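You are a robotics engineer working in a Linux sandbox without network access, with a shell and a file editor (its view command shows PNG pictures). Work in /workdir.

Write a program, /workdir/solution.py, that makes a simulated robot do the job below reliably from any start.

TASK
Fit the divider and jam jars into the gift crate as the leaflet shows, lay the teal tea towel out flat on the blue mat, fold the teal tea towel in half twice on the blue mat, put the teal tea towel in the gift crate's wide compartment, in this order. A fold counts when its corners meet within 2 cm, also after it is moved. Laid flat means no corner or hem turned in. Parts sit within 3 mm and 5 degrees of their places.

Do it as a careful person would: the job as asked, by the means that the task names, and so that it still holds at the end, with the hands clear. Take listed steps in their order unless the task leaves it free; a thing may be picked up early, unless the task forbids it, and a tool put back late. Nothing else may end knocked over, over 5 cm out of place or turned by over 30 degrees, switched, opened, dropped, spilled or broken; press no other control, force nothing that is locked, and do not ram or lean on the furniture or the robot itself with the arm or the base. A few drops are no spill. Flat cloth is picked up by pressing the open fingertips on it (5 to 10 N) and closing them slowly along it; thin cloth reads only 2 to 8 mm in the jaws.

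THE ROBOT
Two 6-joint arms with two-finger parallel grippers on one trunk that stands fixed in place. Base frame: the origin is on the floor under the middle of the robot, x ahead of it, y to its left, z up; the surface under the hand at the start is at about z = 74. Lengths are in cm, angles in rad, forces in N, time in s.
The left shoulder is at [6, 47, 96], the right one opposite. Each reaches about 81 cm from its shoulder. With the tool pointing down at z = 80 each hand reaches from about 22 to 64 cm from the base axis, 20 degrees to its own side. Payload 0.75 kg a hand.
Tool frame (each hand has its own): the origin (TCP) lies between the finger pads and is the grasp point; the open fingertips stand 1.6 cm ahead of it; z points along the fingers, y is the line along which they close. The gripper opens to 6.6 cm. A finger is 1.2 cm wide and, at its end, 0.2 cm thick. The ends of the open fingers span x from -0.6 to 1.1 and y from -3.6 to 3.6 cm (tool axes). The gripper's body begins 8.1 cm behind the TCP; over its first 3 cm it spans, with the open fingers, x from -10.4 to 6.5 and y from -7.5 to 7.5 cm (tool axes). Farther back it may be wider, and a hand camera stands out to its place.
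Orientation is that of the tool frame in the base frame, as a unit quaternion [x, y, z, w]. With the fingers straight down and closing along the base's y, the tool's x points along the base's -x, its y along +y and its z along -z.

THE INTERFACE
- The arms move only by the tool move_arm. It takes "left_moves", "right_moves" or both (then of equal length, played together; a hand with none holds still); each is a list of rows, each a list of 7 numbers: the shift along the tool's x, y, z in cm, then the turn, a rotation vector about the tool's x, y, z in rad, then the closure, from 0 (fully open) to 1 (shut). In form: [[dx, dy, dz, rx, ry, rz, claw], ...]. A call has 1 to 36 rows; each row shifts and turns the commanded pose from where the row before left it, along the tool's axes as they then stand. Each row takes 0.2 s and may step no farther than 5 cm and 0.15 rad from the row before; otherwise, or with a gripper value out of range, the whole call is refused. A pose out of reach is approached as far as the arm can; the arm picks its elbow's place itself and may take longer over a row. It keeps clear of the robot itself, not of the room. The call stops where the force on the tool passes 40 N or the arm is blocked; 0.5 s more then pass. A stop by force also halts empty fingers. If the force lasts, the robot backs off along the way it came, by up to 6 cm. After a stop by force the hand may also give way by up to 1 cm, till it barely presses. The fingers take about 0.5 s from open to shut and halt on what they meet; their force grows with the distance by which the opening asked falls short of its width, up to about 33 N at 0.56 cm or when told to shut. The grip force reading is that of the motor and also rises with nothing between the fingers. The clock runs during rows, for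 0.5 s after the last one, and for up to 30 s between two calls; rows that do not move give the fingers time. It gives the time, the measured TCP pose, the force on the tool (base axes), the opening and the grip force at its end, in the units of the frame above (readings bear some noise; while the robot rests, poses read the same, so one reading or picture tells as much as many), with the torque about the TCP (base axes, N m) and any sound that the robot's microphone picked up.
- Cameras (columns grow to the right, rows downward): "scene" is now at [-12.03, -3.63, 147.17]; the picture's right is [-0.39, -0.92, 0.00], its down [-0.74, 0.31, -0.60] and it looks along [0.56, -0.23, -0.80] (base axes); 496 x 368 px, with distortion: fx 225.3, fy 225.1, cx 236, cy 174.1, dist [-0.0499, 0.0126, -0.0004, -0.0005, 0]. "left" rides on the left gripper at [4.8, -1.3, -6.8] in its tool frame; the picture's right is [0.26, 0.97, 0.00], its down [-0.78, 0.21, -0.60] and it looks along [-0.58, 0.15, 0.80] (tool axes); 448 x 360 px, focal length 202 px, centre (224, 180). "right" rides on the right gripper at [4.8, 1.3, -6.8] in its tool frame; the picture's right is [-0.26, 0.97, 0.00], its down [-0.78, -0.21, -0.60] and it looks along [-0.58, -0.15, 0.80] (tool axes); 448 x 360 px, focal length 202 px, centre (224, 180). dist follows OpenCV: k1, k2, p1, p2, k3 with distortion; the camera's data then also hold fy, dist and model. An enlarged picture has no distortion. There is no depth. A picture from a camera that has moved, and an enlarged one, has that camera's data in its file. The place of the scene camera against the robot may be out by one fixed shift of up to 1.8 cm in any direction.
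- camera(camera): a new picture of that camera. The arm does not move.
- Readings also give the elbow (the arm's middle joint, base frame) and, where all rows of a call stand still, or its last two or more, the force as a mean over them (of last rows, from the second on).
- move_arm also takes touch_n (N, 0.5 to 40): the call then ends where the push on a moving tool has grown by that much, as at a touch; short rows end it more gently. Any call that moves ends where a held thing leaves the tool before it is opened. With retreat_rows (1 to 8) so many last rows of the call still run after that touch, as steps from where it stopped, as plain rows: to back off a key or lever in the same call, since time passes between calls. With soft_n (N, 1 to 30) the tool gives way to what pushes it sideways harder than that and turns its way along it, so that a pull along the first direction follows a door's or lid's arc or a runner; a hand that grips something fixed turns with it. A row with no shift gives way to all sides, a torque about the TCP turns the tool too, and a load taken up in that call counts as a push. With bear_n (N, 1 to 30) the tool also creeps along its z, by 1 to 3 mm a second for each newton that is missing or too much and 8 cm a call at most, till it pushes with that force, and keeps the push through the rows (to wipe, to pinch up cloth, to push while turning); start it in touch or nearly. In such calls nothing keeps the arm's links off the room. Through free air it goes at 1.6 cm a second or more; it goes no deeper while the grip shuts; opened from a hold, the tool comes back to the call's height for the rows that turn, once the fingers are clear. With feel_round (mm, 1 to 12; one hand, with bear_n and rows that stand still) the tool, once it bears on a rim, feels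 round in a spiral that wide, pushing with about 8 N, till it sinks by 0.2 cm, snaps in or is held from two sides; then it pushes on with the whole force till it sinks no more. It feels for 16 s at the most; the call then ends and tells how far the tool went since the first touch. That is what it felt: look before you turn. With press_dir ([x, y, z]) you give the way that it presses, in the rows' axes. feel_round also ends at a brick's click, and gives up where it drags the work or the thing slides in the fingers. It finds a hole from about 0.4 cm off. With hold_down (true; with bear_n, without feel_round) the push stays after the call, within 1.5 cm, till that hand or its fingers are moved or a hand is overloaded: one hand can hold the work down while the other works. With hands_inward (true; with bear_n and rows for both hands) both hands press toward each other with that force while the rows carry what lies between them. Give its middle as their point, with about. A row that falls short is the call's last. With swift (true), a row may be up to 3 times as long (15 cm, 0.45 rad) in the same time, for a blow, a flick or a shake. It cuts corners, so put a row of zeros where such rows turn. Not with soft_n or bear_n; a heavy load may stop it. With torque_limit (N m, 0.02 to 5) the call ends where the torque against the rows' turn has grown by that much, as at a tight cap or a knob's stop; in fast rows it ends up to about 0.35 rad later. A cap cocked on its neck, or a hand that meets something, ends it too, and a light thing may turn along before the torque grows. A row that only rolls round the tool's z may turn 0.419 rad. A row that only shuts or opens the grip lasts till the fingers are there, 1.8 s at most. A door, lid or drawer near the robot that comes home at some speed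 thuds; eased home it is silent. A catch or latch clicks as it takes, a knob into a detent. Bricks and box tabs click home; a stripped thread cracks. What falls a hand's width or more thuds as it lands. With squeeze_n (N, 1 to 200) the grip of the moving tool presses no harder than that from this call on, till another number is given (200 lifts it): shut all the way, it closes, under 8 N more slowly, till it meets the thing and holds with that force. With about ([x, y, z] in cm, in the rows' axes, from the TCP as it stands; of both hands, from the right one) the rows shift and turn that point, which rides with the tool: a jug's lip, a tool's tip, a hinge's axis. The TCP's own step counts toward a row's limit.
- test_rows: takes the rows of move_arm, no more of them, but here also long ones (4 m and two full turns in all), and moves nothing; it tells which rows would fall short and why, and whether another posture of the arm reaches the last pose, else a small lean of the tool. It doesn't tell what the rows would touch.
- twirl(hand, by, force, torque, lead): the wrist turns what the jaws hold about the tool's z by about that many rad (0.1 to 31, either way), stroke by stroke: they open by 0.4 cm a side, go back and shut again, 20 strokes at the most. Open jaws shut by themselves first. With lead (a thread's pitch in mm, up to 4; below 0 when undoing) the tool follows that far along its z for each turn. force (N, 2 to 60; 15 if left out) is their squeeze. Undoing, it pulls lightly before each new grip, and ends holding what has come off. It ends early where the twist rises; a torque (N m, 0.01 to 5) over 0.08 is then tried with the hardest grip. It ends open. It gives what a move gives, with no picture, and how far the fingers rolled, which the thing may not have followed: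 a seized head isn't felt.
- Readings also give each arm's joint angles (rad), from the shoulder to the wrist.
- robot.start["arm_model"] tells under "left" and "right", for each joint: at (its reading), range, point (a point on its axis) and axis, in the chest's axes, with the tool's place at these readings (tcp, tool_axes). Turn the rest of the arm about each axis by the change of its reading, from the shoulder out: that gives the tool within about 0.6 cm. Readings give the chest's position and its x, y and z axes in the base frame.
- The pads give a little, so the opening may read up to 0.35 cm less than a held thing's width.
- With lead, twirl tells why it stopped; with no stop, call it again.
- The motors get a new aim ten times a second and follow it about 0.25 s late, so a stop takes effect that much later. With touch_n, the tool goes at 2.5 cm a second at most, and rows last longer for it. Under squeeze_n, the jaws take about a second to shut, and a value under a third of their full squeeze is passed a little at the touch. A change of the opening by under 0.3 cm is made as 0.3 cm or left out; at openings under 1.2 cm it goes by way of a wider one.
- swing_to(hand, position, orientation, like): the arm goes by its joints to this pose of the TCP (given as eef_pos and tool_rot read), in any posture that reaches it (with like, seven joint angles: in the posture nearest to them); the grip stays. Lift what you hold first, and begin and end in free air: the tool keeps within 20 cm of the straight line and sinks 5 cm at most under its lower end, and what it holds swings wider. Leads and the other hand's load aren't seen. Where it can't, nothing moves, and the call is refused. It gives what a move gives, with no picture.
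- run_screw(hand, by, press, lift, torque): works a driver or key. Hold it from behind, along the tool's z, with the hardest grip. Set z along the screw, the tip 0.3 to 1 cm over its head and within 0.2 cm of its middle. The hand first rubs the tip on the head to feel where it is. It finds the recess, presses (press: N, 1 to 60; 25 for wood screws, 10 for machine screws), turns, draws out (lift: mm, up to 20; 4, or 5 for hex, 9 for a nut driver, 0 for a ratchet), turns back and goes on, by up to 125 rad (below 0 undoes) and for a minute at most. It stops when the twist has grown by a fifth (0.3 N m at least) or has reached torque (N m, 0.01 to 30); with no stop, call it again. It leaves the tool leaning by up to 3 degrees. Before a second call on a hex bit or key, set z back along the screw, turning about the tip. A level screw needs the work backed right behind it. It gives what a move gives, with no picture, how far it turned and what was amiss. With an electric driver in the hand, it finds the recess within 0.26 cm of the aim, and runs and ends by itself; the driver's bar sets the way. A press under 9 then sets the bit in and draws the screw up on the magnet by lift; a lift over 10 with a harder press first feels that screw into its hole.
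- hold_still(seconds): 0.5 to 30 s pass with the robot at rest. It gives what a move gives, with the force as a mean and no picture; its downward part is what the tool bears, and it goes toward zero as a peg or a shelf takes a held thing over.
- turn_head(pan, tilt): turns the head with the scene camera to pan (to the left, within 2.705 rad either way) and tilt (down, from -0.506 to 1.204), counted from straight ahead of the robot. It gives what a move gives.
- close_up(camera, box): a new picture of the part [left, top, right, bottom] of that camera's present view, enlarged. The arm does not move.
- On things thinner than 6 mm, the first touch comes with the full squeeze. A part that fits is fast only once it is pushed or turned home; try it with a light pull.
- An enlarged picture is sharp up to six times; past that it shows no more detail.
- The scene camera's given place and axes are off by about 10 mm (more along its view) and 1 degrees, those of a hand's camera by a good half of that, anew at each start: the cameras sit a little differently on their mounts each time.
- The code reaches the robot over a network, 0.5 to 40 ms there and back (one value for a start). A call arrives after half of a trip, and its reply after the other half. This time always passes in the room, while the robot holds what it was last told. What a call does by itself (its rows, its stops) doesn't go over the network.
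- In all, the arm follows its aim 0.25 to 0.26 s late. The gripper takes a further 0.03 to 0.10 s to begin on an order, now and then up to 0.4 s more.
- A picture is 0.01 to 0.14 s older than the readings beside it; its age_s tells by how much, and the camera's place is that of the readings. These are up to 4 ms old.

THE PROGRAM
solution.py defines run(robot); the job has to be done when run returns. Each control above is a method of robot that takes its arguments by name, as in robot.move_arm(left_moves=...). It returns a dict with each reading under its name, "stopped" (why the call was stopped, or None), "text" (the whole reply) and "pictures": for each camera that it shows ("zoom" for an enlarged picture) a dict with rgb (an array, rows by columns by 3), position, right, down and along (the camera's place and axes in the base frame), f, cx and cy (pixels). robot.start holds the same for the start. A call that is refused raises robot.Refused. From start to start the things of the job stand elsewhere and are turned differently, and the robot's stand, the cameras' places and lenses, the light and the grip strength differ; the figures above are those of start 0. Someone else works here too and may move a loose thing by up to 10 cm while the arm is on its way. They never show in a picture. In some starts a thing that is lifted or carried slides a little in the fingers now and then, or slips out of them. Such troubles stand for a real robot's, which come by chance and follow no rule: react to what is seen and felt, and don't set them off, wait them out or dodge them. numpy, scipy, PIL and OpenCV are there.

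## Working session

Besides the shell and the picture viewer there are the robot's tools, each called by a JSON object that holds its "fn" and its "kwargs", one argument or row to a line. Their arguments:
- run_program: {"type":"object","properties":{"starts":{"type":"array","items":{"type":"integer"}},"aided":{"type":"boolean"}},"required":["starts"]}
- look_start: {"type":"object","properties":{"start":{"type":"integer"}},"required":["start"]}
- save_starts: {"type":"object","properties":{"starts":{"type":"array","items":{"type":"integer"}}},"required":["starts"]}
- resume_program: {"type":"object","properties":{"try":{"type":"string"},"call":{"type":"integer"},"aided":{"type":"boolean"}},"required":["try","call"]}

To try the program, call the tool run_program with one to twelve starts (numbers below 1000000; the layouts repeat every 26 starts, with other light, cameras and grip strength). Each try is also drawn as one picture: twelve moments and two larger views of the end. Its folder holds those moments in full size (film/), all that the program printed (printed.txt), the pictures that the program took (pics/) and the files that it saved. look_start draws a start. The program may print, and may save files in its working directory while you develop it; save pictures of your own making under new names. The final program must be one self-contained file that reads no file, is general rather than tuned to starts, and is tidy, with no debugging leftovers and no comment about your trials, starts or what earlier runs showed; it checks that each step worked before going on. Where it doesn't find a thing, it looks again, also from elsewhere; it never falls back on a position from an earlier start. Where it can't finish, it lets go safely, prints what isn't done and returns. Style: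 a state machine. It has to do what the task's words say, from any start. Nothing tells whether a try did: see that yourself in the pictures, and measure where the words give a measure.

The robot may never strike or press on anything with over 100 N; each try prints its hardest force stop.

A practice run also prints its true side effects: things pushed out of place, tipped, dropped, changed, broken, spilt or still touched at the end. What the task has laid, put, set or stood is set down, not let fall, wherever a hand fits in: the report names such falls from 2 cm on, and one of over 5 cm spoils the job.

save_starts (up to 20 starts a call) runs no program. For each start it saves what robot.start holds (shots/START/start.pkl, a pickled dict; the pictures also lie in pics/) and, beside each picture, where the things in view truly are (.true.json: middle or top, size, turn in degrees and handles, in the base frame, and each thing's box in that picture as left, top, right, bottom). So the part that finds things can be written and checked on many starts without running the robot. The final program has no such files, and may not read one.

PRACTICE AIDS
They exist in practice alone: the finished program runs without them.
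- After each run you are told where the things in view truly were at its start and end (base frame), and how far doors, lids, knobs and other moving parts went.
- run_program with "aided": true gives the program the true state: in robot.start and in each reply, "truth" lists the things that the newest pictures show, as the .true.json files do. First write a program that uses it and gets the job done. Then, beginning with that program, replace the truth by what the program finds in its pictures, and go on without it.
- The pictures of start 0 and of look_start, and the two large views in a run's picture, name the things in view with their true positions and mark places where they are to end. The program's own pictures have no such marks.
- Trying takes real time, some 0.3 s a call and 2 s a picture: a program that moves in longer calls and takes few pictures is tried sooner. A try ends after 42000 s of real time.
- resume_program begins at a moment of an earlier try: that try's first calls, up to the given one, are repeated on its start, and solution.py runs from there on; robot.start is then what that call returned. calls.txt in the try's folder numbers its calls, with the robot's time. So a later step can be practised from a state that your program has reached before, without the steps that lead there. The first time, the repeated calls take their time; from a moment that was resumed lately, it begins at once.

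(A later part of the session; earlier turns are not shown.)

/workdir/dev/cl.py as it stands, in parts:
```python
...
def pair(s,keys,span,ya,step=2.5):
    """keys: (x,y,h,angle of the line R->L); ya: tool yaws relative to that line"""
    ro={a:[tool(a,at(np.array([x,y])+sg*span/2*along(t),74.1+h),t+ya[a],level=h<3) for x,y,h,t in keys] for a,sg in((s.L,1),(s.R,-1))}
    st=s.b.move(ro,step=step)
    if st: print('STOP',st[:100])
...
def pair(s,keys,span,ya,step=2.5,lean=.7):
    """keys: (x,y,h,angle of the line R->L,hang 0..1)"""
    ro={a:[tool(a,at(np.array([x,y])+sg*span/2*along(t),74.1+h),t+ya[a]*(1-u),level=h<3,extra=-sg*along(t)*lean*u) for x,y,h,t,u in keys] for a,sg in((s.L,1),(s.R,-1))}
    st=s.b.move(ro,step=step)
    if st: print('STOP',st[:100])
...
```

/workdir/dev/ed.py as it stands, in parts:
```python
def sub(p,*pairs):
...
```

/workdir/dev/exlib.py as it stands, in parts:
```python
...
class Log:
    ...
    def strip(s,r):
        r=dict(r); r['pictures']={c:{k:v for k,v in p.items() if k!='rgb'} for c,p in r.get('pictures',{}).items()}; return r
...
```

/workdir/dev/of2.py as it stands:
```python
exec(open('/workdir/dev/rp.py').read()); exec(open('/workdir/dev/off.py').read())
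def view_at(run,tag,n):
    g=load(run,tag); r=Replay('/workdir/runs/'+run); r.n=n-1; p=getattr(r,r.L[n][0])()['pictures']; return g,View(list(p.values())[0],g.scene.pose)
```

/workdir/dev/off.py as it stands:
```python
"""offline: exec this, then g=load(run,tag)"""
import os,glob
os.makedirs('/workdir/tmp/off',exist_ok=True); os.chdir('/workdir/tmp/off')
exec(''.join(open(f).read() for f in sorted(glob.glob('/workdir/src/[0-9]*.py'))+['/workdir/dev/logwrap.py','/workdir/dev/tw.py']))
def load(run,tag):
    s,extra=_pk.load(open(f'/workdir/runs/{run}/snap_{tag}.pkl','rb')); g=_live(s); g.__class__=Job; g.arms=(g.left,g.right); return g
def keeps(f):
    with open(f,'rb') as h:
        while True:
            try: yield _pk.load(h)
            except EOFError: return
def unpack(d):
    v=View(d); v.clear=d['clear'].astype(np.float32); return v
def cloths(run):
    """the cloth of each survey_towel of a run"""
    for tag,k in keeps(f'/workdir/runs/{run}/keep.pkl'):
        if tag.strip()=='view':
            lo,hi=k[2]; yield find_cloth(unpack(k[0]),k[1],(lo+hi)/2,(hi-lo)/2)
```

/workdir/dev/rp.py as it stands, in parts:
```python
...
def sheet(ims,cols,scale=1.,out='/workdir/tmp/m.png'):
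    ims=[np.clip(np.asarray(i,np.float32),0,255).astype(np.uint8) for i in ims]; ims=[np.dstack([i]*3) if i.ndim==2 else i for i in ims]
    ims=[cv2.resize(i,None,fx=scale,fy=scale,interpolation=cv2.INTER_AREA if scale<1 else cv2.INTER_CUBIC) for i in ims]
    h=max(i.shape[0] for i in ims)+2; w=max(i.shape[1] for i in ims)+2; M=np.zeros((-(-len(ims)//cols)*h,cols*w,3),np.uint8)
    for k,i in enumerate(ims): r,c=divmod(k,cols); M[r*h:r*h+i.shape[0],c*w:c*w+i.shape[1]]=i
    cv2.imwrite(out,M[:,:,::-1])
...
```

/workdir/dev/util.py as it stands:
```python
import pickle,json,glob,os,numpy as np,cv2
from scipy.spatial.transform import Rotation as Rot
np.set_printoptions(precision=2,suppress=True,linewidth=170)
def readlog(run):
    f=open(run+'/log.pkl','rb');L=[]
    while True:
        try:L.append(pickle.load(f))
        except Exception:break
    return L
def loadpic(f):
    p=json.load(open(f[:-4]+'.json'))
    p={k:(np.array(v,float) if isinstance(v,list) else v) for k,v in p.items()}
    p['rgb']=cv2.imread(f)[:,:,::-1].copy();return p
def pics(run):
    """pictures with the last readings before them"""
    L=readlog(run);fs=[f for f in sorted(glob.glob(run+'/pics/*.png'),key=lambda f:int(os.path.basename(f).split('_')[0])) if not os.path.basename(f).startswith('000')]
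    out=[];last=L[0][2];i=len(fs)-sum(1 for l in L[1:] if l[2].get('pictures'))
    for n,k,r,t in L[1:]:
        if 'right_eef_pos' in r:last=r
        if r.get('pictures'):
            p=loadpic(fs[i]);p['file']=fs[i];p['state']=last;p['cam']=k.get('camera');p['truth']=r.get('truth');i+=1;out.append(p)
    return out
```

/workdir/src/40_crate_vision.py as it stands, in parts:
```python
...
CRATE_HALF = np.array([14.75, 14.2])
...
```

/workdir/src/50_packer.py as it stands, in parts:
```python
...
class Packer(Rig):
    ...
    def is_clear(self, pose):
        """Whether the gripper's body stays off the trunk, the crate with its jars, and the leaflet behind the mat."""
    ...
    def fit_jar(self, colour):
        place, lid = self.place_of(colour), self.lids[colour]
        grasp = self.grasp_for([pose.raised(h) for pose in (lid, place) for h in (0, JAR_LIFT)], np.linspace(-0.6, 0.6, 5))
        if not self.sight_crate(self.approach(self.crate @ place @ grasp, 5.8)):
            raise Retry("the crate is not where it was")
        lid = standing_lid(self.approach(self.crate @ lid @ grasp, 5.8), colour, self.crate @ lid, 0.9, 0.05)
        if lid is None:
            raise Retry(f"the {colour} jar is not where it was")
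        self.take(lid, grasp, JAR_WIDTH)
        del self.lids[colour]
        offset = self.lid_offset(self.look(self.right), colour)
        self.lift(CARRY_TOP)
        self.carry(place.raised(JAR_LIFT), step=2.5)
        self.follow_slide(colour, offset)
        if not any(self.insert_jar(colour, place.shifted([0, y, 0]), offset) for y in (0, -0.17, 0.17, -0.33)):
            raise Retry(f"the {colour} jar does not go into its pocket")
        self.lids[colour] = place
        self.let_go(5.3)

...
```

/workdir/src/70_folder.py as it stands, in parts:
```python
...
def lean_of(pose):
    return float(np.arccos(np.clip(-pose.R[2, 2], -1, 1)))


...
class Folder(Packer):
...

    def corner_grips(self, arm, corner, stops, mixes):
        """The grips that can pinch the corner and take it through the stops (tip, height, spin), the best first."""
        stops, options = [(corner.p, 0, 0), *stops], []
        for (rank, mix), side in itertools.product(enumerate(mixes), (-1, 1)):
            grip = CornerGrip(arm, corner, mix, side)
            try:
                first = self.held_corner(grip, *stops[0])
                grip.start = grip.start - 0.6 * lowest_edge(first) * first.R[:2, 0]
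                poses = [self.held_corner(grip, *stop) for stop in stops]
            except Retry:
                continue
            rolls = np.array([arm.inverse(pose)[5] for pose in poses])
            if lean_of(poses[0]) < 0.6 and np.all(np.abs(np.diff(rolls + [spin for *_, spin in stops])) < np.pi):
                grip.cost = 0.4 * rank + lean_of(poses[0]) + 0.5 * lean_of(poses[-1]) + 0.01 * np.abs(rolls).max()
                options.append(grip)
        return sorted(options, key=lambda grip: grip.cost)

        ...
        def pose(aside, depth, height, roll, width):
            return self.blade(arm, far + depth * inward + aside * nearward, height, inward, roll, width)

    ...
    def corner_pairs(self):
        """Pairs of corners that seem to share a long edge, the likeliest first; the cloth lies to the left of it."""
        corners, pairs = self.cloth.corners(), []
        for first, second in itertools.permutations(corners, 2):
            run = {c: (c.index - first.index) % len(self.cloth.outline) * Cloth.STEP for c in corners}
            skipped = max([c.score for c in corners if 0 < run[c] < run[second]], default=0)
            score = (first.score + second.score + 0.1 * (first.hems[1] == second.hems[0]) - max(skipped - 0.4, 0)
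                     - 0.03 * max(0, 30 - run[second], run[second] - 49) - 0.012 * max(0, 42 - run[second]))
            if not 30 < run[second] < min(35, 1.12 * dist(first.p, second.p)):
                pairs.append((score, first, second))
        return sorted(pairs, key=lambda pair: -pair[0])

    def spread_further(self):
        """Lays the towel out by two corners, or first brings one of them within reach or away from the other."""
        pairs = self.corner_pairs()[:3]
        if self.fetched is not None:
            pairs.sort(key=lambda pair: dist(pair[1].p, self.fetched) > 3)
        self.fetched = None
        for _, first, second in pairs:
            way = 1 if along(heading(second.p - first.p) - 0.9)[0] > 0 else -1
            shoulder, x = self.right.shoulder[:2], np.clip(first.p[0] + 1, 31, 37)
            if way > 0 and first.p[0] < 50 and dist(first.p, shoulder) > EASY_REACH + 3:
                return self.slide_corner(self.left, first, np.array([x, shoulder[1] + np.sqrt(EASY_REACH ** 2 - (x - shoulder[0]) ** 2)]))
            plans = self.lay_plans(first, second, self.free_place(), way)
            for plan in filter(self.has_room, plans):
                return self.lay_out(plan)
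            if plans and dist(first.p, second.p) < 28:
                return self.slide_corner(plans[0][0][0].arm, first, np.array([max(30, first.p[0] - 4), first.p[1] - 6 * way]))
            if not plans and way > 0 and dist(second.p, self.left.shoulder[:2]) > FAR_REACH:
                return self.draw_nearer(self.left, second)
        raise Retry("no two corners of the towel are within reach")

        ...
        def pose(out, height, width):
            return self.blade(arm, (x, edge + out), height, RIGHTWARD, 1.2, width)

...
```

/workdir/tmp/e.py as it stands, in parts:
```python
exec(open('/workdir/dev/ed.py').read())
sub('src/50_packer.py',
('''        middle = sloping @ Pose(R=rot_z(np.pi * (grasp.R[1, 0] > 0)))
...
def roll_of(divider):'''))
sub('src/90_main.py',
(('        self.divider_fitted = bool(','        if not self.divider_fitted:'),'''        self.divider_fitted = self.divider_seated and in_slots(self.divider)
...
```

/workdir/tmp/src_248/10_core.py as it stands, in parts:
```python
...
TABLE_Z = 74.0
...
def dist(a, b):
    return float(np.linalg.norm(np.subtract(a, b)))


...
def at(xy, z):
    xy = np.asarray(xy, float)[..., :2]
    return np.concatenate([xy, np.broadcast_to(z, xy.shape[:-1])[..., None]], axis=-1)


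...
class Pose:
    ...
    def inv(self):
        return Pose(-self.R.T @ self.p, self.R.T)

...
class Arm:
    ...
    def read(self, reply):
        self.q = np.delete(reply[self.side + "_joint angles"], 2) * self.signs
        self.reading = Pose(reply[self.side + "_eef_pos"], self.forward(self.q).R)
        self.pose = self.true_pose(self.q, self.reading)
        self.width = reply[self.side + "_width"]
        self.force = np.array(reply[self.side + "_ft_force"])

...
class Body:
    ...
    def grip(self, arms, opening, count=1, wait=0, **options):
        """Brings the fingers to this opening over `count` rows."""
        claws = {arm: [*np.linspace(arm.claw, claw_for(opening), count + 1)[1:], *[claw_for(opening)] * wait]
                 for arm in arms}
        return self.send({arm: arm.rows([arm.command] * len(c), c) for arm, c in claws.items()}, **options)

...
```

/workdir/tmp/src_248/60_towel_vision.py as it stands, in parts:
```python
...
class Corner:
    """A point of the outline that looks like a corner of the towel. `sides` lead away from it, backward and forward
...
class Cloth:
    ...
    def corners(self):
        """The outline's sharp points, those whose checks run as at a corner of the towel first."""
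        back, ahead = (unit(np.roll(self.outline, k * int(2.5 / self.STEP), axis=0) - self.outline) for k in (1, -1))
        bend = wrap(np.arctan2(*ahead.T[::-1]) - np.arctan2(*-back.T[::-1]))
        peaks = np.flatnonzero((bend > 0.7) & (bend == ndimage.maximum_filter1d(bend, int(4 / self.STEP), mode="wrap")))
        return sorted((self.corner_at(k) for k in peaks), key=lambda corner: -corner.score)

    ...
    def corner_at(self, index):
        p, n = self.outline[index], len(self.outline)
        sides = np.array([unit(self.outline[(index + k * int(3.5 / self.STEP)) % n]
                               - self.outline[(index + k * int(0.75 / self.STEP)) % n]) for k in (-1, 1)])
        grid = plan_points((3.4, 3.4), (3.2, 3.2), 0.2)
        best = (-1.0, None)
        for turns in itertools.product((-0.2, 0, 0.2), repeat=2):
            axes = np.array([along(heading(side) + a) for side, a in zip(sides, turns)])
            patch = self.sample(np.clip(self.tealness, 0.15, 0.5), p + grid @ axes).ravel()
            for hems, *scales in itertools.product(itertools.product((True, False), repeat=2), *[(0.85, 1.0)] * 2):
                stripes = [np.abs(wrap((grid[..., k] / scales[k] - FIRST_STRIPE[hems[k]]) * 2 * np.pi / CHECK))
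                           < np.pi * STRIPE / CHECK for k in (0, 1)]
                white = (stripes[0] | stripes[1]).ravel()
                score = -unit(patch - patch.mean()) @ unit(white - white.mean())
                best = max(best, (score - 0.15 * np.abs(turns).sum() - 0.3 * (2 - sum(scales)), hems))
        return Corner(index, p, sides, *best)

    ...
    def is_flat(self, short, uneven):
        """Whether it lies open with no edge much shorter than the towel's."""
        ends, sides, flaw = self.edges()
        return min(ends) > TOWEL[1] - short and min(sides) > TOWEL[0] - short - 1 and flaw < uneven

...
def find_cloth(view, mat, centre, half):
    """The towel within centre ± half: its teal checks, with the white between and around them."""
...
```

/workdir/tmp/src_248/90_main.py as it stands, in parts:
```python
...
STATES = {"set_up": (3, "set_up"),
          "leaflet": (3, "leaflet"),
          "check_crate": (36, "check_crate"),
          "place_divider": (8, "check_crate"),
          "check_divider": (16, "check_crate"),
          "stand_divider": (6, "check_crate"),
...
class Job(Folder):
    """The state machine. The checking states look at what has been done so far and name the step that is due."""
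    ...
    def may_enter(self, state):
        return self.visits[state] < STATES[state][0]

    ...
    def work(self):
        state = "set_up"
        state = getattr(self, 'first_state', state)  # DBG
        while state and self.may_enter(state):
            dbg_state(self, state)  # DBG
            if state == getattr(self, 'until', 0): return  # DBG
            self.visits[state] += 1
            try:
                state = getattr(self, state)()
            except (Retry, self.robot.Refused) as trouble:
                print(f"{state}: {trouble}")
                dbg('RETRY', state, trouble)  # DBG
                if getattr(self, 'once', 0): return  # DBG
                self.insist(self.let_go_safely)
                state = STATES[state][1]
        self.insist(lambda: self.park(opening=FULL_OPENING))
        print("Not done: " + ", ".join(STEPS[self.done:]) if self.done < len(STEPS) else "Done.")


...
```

View /workdir/tmp/m.png

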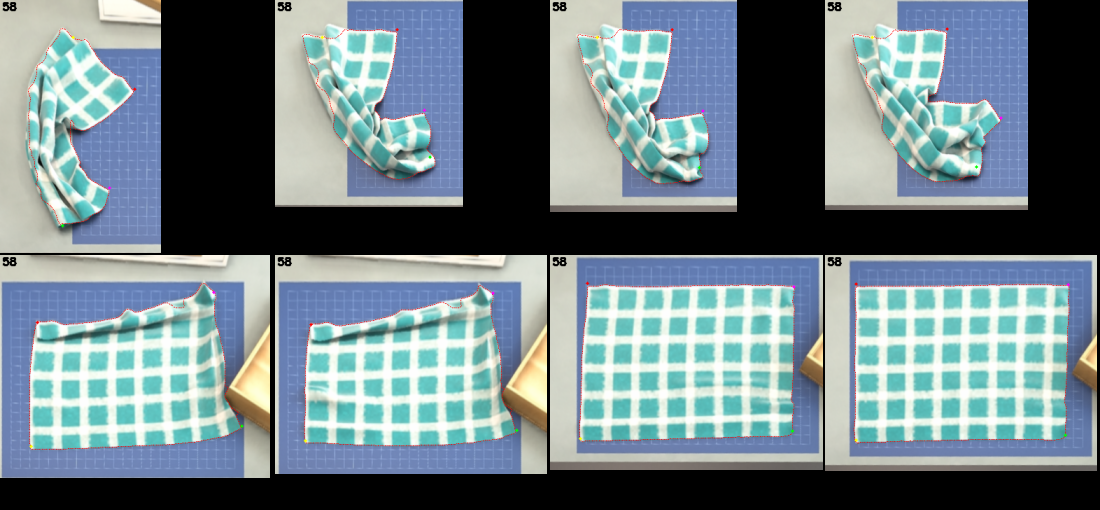

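```bash
cd /workdir && sed -n 5,11p src/30_rig.py; python3 - <<'E'
exec(open('/workdir/dev/of2.py').read())
g=load('249_start58','263')
C=g.cloth=next(cloths('249_start58'))
for c in C.corners()[:6]: print(c.p,round(c.score,2),c.hems)
print([(round(s,2),a.p,b.p) for s,a,b in g.corner_pairs()[:3]])
top=C.top[C.mask]; t=(top[:,1]-top[:,0])/top[:,1]; print(np.percentile(t,[25,50,75,90]))
for run,tag in (('249_start58','329'),('248_start51','63')):
    g=load(run,tag); L=readlog('/workdir/runs/'+run)
    for n,l in enumerate(L):
        if 'force on the tool' in (l[2].get('stopped') or ''):
            print(n,len(l[1]['right_moves']),l[2]['stopped'][:260]); a=g.right; a.read(l[2]); print(a.tip,g.crate.inv()(a.tip),a.pose.R[:,2],a.yaw,a.width,g.crate.yaw,g.is_clear(a.pose)); print(np.array(l[1]['right_moves'])[-5:])
E
```

```text
FINGER = np.array([[-0.7, 0.0, 1.7], [1.0, 0.0, 1.7], [-0.7, 0.4, 1.7], [1.6, 0.0, -3], [1.6, 4.0, -3],
                   [-1.5, 0.0, -5.5], [-1.5, 1.0, -8], [-1.5, 6, -8], [1.6, 0.0, -5.5], [1.6, 5, -5.5]])
HAND_BODY = np.array([[x, side * y, z] for side in (-1, -0.5, 0, 0.5, 1) for x, y, z in (
    (-10.4, 4, -8.1), (-7, 4, -8.1), (-3, 7.5, -8.1), (3, 7.5, -8.1), (6.5, 2.5, -8.1), (5.5, 2.5, -6.0))])
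TRUNK_FRONT, TRUNK_TOP = 18.3, 83.5
LEAFLET_FRONT = 65.0

[56.18  5.98] 0.83 (True, True)
[47.93 17.73] 0.73 (False, False)
[34.96 11.27] 0.55 (True, False)
[69.63 21.09] 0.51 (False, True)
[67.02 15.84] 0.4 (True, True)
[27.83 21.79] 0.4 (True, False)
[(np.float64(1.05), array([56.18,  5.98]), array([56.47, 28.41])), (np.float64(1.03), array([56.47, 28.41]), array([34.96, 11.27])), (np.float64(1.01), array([27.83, 21.79]), array([47.93, 17.73]))]
[0.04 0.19 0.44 0.52]
337 22 stopped in row 22 (right hand): the force on the tool passed its limit at 48 N (the readings are from after the stop); the commanded pose is now the measured one
[ 36.72 -30.23  78.31] [11.27 15.52  4.43] [ 0.02  0.   -1.  ] 1.6948907202711316 4.51 1.0009384104633867 True
[[-1.44  0.    1.09 -0.   -0.   -0.11  0.32]
 [-1.43 -0.15  1.09 -0.   -0.   -0.11  0.32]
 [-1.4  -0.3   1.09 -0.   -0.   -0.11  0.32]
 [ 0.33  0.75  3.32 -0.01  0.01  0.    0.32]
 [ 0.06  0.1   2.97  0.    0.    0.    0.32]]
72 4 stopped in row 4 (right hand): the force on the tool passed its limit at 40 N (the readings are from after the stop); the commanded pose is now the measured one
[ 48.23 -28.22  77.05] [-14.33  12.58   3.08] [ 0.05  0.01 -1.  ] -1.8830172537890948 4.42 -1.1398015994287074 True
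[[-0.03 -0.08  0.75  0.   -0.   -0.    0.32]
 [-0.03 -0.09  0.79  0.   -0.   -0.    0.32]
 [-0.03 -0.09  0.79  0.   -0.   -0.    0.32]
 [-0.03 -0.08  0.79  0.   -0.   -0.    0.32]]
```

```bash
cd /workdir && python3 - <<'E'
exec(open('/workdir/dev/of2.py').read())
C=next(cloths('249_start58'))
sl=(slice(0,400),slice(420,700))
print(C.top[150,660],C.top[300,660],C.top[C.mask&~C.teal].max(0),np.median(C.top[C.mask&~C.teal],0),np.median(C.top[C.mask&C.teal],0))
sheet([x[sl][::-1,::-1] for x in (C.top,C.teal*255,C.mask*255)],3,1.3)
E
```

```text
Traceback (most recent call last):
  File "<stdin>", line 4, in <module>
IndexError: index 660 is out of bounds for axis 1 with size 230
```

View /workdir/tmp/m.png

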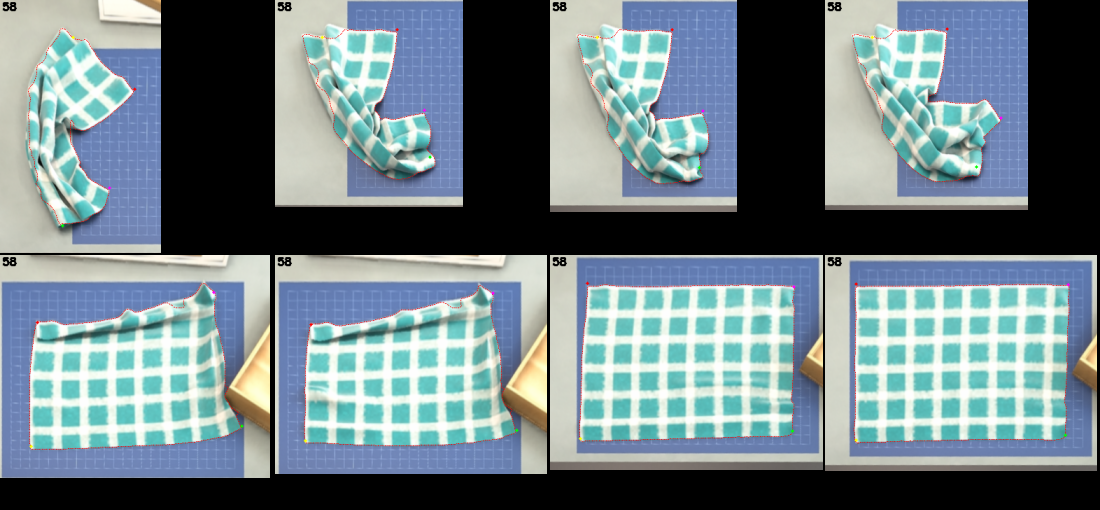

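```bash
cd /workdir && python3 - <<'E'
exec(open('/workdir/dev/of2.py').read())
C=next(cloths('249_start58'))
print(C.top[150,-5],C.top[300,-5],np.median(C.top[C.mask&~C.teal],0),np.median(C.top[C.mask&C.teal],0))
ims=[x[::-1,::-1] for x in (C.top,C.teal*255,C.mask*255)]
for r in ('249_start52','249_start55','249_start61','238_start47','238_start44','249_start63','249_start54'):
    C=next(cloths(r)); ims.append((C.top*(.5+.5*C.mask[...,None]))[::-1,::-1])
sheet(ims,5,1.0)
E
```

```text
[196.17 196.37 181.39] [211.49 210.25 194.83] [219.38 238.99 229.66] [106.4  198.51 193.7 ]Traceback (most recent call last):
  File "<stdin>", line 6, in <module>
StopIteration
```

```bash
cd /workdir && python3 - <<'E'
exec(open('/workdir/dev/of2.py').read())
C=next(cloths('249_start58'))
ims=[x[::-1,::-1] for x in (C.top,C.teal*255,C.mask*255)]
for r in ('249_start52','249_start56','249_start61','238_start47','238_start44','249_start63','249_start54'):
    C=next(cloths(r)); ims.append((C.top*(.5+.5*C.mask[...,None]))[::-1,::-1])
sheet(ims,5,1.0)
E
```

```text
(no output)
```

View /workdir/tmp/m.png

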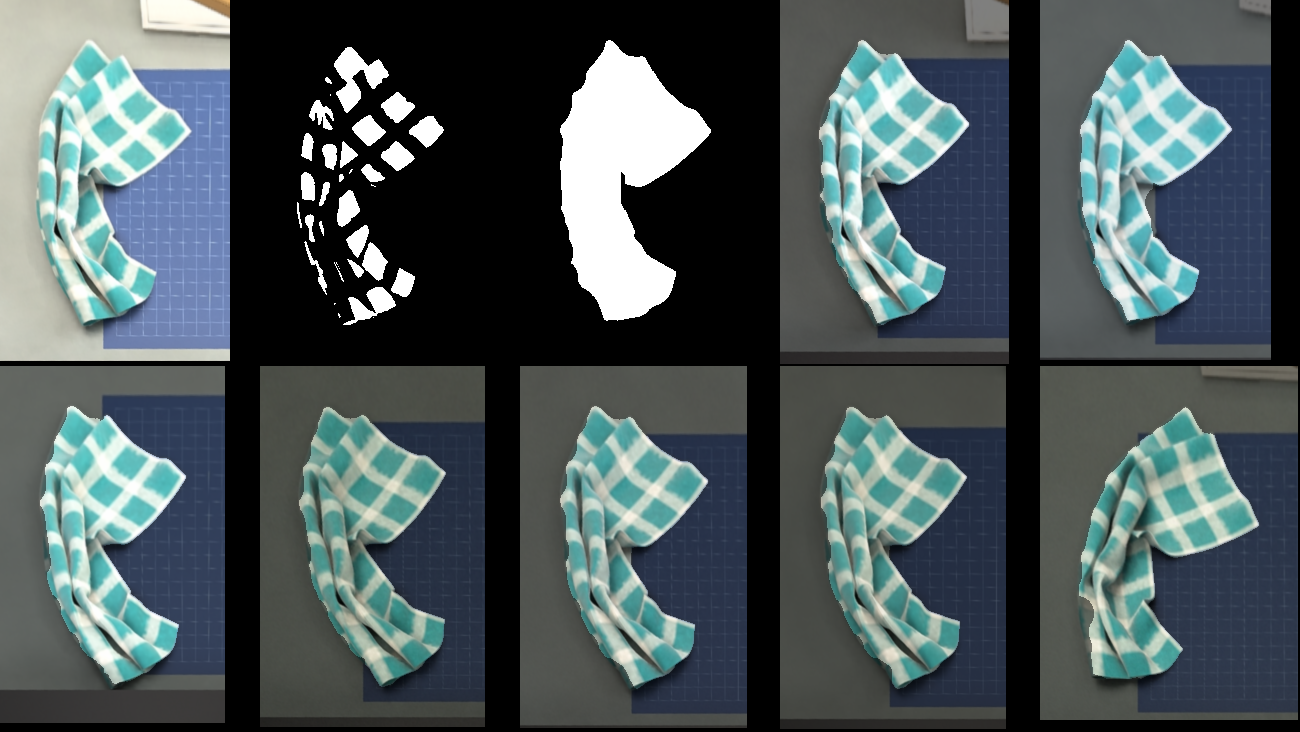

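```bash
cd /workdir && cat > dev/cp1.py <<'E'
exec(open('/workdir/dev/of2.py').read())
out=[]; seen=set()
for d in sorted(glob.glob('/workdir/runs/*'),key=lambda s:-int(s.split('/')[-1].split('_')[0])):
    run=d.split('/')[-1]
    if int(run.split('_')[0])<140 or not os.path.exists(d+'/keep.pkl'): continue
    k0=0
    try:
      for tag,k in keeps(d+'/keep.pkl'):
        if tag.strip()=='view' and k[3] is not None:
            lo,hi=k[2]; oc=k[3]; key=(run.split('_')[1],tuple(oc.round(0).ravel())); k0+=1
            if key in seen or min(dist(oc[i],oc[j]) for i in range(4) for j in range(i))<3: continue
            seen.add(key); C=find_cloth(unpack(k[0]),k[1],(lo+hi)/2,(hi-lo)/2)
            if C is None or C.is_flat(4.5,4.5): continue
            C.top=C.top.astype(np.uint8); C.tealness=C.tealness.astype(np.float16); C.points=C.points[:1,:1].copy()
            out.append((run,k0,C,C.corners(),oc))
    except Exception as e: print(run,e)
pickle.dump(out,open('/workdir/tmp/cloths.pkl','wb')); print(len(out))
E
time python3 dev/cp1.py; cat > dev/cp2.py <<'E'
exec(open('/workdir/dev/of2.py').read())
D=pickle.load(open('/workdir/tmp/cloths.pkl','rb')); g=Job.__new__(Job)
def ev(adj=lambda c:c.score,show=True):
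    M=[]
    for run,k,C,cs,oc in D:
        g.cloth=C; C.corners=lambda:[Corner(c.index,c.p,c.sides,adj(c),c.hems) for c in cs]
        nm=lambda c:int(np.argmin(np.linalg.norm(oc[:,:2]-c.p,axis=1))) if np.linalg.norm(oc[:,:2]-c.p,axis=1).min()<2.5 else -9
        P=[(s,nm(a)+nm(b)==3) for s,a,b in g.corner_pairs()]
        good=max([s for s,t in P if t],default=None); bad=max([s for s,t in P if not t],default=0)
        if good is not None: M.append((round(good-bad,2),run.replace('_start','/'),k))
    M.sort(); print(len(M),'neg',sum(m[0]<0 for m in M),'<.15',sum(m[0]<.15 for m in M),'first2 min',[float(m[0]) for m in M if m[2]<3][:8])
    if show: print(' '.join('%s %s.%d;'%m for m in M[:20]))
E
python3 - <<'E'
exec(open('/workdir/dev/cp2.py').read())
ev()
ang=lambda c:np.arccos(c.sides[0]@c.sides[1])
T=[(ang(c),c.score,np.linalg.norm(oc[:,:2]-c.p,axis=1).min()<2) for r,k,C,cs,oc in D for c in cs]; T=np.array(T)
print(np.percentile(T[T[:,2]>0,0],[1,5,25,50,75,95,99]),np.percentile(T[(T[:,2]==0)&(T[:,1]>.45),0],[1,5,25,50,75,95,99]))
for a0 in (1.7,1.9):
  for w in (.4,.8,1.5): print(a0,w,end=' '); ev(lambda c:c.score-w*max(0,ang(c)-a0),False)
E
```

```text
173
162 neg 13 <.15 30 first2 min [-0.94, -0.17, -0.06, -0.05, -0.04, 0.0, 0.01, 0.03]
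-0.94 248/51.2; -0.83 248/51.3; -0.66 248/51.4; -0.4 204/15.3; -0.4 204/15.5; -0.35 203/15.6; -0.17 204/15.4; -0.17 249/58.2; -0.06 249/58.1; -0.05 168/10.2; -0.05 203/15.5; -0.05 204/15.6; -0.04 210/10.2; 0.0 215/36.2; 0.01 238/45.2; 0.03 238/43.2; 0.04 210/17.2; 0.06 215/38.2; 0.06 249/58.4; 0.06 249/62.2;
[1.24 1.51 1.68 1.74 1.78 2.07 2.2 ] [1.14 1.22 1.32 1.42 2.06 2.37 2.68]
1.7 0.4 162 neg 12 <.15 26 first2 min [-0.85, -0.22, -0.08, -0.06, -0.02, 0.03, 0.04, 0.04]
1.7 0.8 162 neg 11 <.15 29 first2 min [-0.82, -0.26, -0.1, -0.09, -0.05, 0.02, 0.02, 0.05]
1.7 1.5 162 neg 18 <.15 41 first2 min [-0.84, -0.33, -0.14, -0.13, -0.09, -0.05, -0.04, -0.03]
1.9 0.4 162 neg 11 <.15 25 first2 min [-0.92, -0.17, -0.05, -0.04, -0.01, 0.0, 0.01, 0.06]
1.9 0.8 162 neg 10 <.15 24 first2 min [-0.84, -0.17, -0.05, -0.04, 0.0, -0.0, 0.01, 0.06]
1.9 1.5 162 neg 10 <.15 21 first2 min [-0.83, -0.17, -0.05, -0.04, 0.0, 0.01, 0.01, 0.06]
real	0m41.991s
user	0m35.416s
sys	0m3.302s
```

```bash
cd /workdir && python3 - <<'E'
exec(open('/workdir/dev/cp2.py').read())
ang=lambda c:np.arccos(c.sides[0]@c.sides[1])
for tol in (.1,.2):
  for w in (.5,1,1.5): print(tol,w,end=' '); ev(lambda c:c.score-w*max(0,abs(ang(c)-1.75)-tol),False)
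for w in (.5,1,1.5): print('q',w,end=' '); ev(lambda c:c.score-min(.4,w*(ang(c)-1.75)**2),w==1.5)
E
```

```text
0.1 0.5 162 neg 11 <.15 23 first2 min [-0.88, -0.02, 0.01, 0.04, 0.05, 0.07, 0.1, 0.12]
0.1 1 162 neg 11 <.15 20 first2 min [-0.82, 0.01, 0.12, 0.13, 0.14, 0.14, 0.14, 0.16]
0.1 1.5 162 neg 10 <.15 16 first2 min [-0.83, 0.01, 0.14, 0.16, 0.18, 0.18, 0.2, 0.21]
0.2 0.5 162 neg 13 <.15 24 first2 min [-0.93, -0.07, -0.05, -0.02, -0.02, 0.01, 0.05, 0.06]
0.2 1 162 neg 11 <.15 25 first2 min [-0.85, -0.04, -0.02, -0.0, 0.01, 0.02, 0.06, 0.08]
0.2 1.5 162 neg 10 <.15 25 first2 min [-0.83, -0.04, -0.02, 0.01, 0.01, 0.06, 0.11, 0.11]
q 0.5 162 neg 12 <.15 24 first2 min [-0.94, -0.09, -0.02, -0.0, 0.0, 0.01, 0.06, 0.08]
q 1 162 neg 10 <.15 24 first2 min [-0.89, -0.02, 0.0, 0.02, 0.04, 0.04, 0.1, 0.11]
q 1.5 162 neg 10 <.15 21 first2 min [-0.83, 0.0, 0.05, 0.06, 0.08, 0.08, 0.12, 0.14]
-1.04 248/51.4; -0.83 248/51.2; -0.83 248/51.3; -0.36 204/15.3; -0.36 204/15.5; -0.25 203/15.6; -0.24 203/15.5; -0.22 185/15.4; -0.03 248/51.10; -0.01 204/15.6; 0.0 238/45.2; 0.05 168/10.2; 0.05 198/15.4; 0.06 249/58.2; 0.08 185/15.5; 0.08 210/10.2; 0.08 249/58.1; 0.09 249/58.4; 0.12 215/38.2; 0.14 185/19.2;
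```

```bash
cd /workdir && python3 - <<'E'
exec(open('/workdir/dev/cp2.py').read())
ang=lambda c:np.arccos(c.sides[0]@c.sides[1])
for cap in (.2,.3,.45):
  for lo,hi in ((1.65,1.85),(1.65,2.0),(1.7,1.9)): print(cap,lo,hi,end=' '); ev(lambda c:c.score-min(cap,1.5*max(0,lo-ang(c),ang(c)-hi)),False)
ev(lambda c:c.score-min(.3,1.5*max(0,1.65-ang(c),ang(c)-1.85)))
for run,k,C,cs,oc in D:
    if (run,k) in (('249_start58',1),('249_start58',2),('238_start45',2)): print(run,k,oc[:,:2].ravel(),[(c.p.round(0).tolist(),round(float(c.score),2),round(float(ang(c)),2)) for c in cs])
E
```

```text
0.2 1.65 1.85 162 neg 11 <.15 19 first2 min [-0.81, 0.01, 0.03, 0.09, 0.14, 0.16, 0.18, 0.18]
0.2 1.65 2.0 162 neg 14 <.15 20 first2 min [-0.83, -0.02, 0.01, 0.03, 0.12, 0.14, 0.16, 0.17]
0.2 1.7 1.9 162 neg 12 <.15 22 first2 min [-0.81, -0.01, 0.01, 0.03, 0.11, 0.13, 0.14, 0.16]
0.3 1.65 1.85 162 neg 11 <.15 18 first2 min [-0.79, 0.01, 0.13, 0.14, 0.16, 0.18, 0.18, 0.19]
0.3 1.65 2.0 162 neg 14 <.15 21 first2 min [-0.85, -0.02, 0.01, 0.12, 0.12, 0.13, 0.14, 0.16]
0.3 1.7 1.9 162 neg 13 <.15 22 first2 min [-0.79, -0.01, 0.01, 0.11, 0.13, 0.13, 0.14, 0.16]
0.45 1.65 1.85 162 neg 11 <.15 16 first2 min [-0.83, 0.01, 0.14, 0.16, 0.18, 0.18, 0.2, 0.21]
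0.45 1.65 2.0 162 neg 14 <.15 20 first2 min [-0.85, -0.02, 0.01, 0.03, 0.12, 0.14, 0.16, 0.17]
0.45 1.7 1.9 162 neg 13 <.15 21 first2 min [-0.83, -0.01, 0.01, 0.11, 0.12, 0.13, 0.14, 0.16]
162 neg 11 <.15 18 first2 min [-0.79, 0.01, 0.13, 0.14, 0.16, 0.18, 0.18, 0.19]
-0.96 248/51.4; -0.82 248/51.3; -0.79 248/51.2; -0.48 203/15.6; -0.39 204/15.5; -0.3 185/15.4; -0.29 204/15.3; -0.15 203/15.5; -0.14 248/51.10; -0.12 185/15.5; -0.02 198/15.4; 0.01 238/45.2; 0.07 204/15.4; 0.08 204/15.6; 0.11 249/58.5; 0.13 249/58.2; 0.13 249/58.4; 0.14 185/19.2; 0.16 215/48.1; 0.18 210/10.1;
249_start58 1 [56.6  5.7 67.7 18.8 27.4 21.1 35.4 11. ] [([56.0, 6.0], 0.83, 1.74), ([48.0, 18.0], 0.73, 1.89), ([35.0, 11.0], 0.55, 1.77), ([70.0, 21.0], 0.51, 1.29), ([67.0, 16.0], 0.4, 2.38), ([28.0, 22.0], 0.4, 1.92), ([56.0, 28.0], 0.39, 2.55)]
249_start58 2 [59.2  8.3 57.5 24.4 31.8  1.3 41.9  2.5] [([59.0, 8.0], 0.87, 1.66), ([58.0, 28.0], 0.7, 1.13), ([41.0, 3.0], 0.42, 1.79), ([30.0, 0.0], 0.35, 1.36), ([47.0, 25.0], 0.3, 2.35), ([59.0, 20.0], 0.18, 2.58)]
238_start45 2 [51.5  5.8 64.7 16.7 24.6 27.4 33.2  1.2] [([51.0, 6.0], 0.85, 1.69), ([33.0, 1.0], 0.75, 1.73), ([25.0, 27.0], 0.72, 1.76), ([67.0, 18.0], 0.53, 1.41), ([64.0, 14.0], 0.43, 2.36)]
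```

```bash
cd /workdir && python3 - <<'E'
exec(open('/workdir/dev/ed.py').read())
sub('src/60_towel_vision.py',
("        return Corner(index, p, sides, *best)","        skew = np.clip(abs(np.arccos(sides[0] @ sides[1]) - 1.75) - 0.1, 0, 0.3)\n        return Corner(index, p, sides, best[0] - 1.5 * skew, best[1])"))
sub('src/70_folder.py',
("            if lean_of(poses[0]) < 0.6 and np.all(np.abs(np.diff(rolls + [spin for *_, spin in stops])) < np.pi):",
 """            fingers = corner.p + grip.start + np.outer(np.arange(-1.5, grip.bite + 2), grip.inward)
            if (lean_of(poses[0]) < 0.6 and np.all(np.abs(np.diff(rolls + [spin for *_, spin in stops])) < np.pi)
                    and self.room_to_crate(fingers) > 1.5):"""),
("    def corner_grips(",'''    def room_to_crate(self, points):
        return np.max(np.abs(self.crate.inv()(at(points, TABLE_Z))[:, :2]) - CRATE_HALF, axis=1).min()

    def corner_grips('''),
("""        pairs = self.corner_pairs()[:3]
        if self.fetched is not None:
            pairs.sort(key=lambda pair: dist(pair[1].p, self.fetched) > 3)
        self.fetched = None
""","""        pairs, self.fetched = self.corner_pairs()[:4], None
"""),
("""            if not 30 < run[second] < min(35, 1.12 * dist(first.p, second.p)):
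                pairs.append((score, first, second))""","""            if not 30 < run[second] < min(35, 1.12 * dist(first.p, second.p)):
                pairs.append((score + 0.4 * (self.fetched is not None and dist(first.p, self.fetched) < 3), first, second))"""),
)
E
bash dev/mk.sh full dev/tw.py; cp -r src tmp/src_253
```

```text
(no output)
```

```bash
cd /workdir && cat > dev/jy.py <<'E'
import sys,glob,numpy as np; sys.path.insert(0,'dev')
from util import readlog
allv=[]
for p in sys.argv[1:]:
  for d in sorted(glob.glob('runs/%s_*'%p)):
    L=readlog(d); H={}; cy=None
    for n,l in enumerate(L):
        T=l[2].get('truth') or []
        for t in T:
            if t['name']=='gift crate': cy=t['yaw']
        for t in T:
            if 'jar' in t['name'] and cy is not None:
                e=round((t['yaw']-cy+180)%360-180); h=H.setdefault(t['name'][:5],[])
                if not h or abs(h[-1][1]-e)>1 or n==len(L)-1: h.append((n,e,round(t['centre'][2],1),'bear' if 'bear_n' in l[1] else l[0][:5],l[2].get('right_width')))
                H[t['name'][:5]+'!']=e
    for k,h in H.items():
        if k[-1]=='!':
            allv.append(abs(h))
            if abs(h)>=4: print(d[5:],k,h,H[k[:-1]][1:6])
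print(np.bincount(np.minimum(allv,12)))
E
python3 dev/jy.py 249 238 215
```

```text
249_start53 straw! 4 [(159, 4, 85.7, 'move_', 4.28), (347, 4, 78.0, 'move_', 6.6)]
249_start53 rhuba! 4 [(89, 4, 85.8, 'move_', 4.28), (347, 4, 78.0, 'move_', 6.6)]
249_start53 black! 6 [(110, 6, 85.9, 'move_', 4.28), (347, 6, 78.0, 'move_', 6.6)]
249_start57 black! 4 [(112, 3, 85.8, 'move_', 4.32), (340, 4, 78.0, 'move_', 6.55)]
249_start63 goose! 5 [(164, 5, 85.7, 'move_', 4.24), (346, 5, 78.0, 'move_', 6.59)]
238_start45 straw! 5 [(239, 5, 85.5, 'move_', 4.28), (419, 5, 78.0, 'move_', 6.55)]
238_start45 goose! 4 [(225, 4, 78.0, 'bear', 4.28), (419, 4, 78.0, 'move_', 6.55)]
238_start50 straw! 4 [(175, 4, 85.6, 'move_', 4.25), (377, 4, 78.0, 'move_', 6.53)]
215_start31 black! 4 [(93, 5, 85.6, 'move_', 4.28), (347, 4, 78.0, 'move_', 6.53)]
215_start32 straw! -6 [(155, -6, 76.8, 'move_', 0.0), (237, -6, 76.8, 'move_', 6.61)]
215_start34 rhuba! 4 [(115, 3, 85.4, 'move_', 4.28), (362, 4, 78.0, 'move_', 6.61)]
215_start35 straw! 8 [(285, 6, 80.7, 'move_', 4.26), (323, 9, 85.7, 'move_', 4.22), (489, 8, 78.0, 'move_', 6.59)]
215_start35 black! 6 [(186, 5, 80.7, 'move_', 4.26), (489, 6, 78.0, 'move_', 6.59)]
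215_start37 quinc! 5 [(124, 4, 85.9, 'move_', 4.23), (367, 5, 78.0, 'move_', 6.54)]
[127  34   2   3   7   3   3   0   1]
```

```bash
cd /workdir && python3 - <<'E'
exec(open('/workdir/dev/ed.py').read())
sub('src/50_packer.py',("np.linspace(-0.6, 0.6, 5))","np.arange(-3, 4) * np.pi / 16)"))
sub('src/90_main.py',
("""        while state and self.may_enter(state):
""","""        while state and self.may_enter(state) and troubles < 5:
"""),
("""        state = "set_up"
""","""        state, troubles = "set_up", 0
"""),
("                state = getattr(self, state)()\n","                state, troubles = getattr(self, state)(), 0\n"),
("                state = STATES[state][1]\n","                state, troubles = STATES[state][1], troubles + 1\n"))
E
bash dev/mk.sh full dev/tw.py
```

```text
(no output)
```

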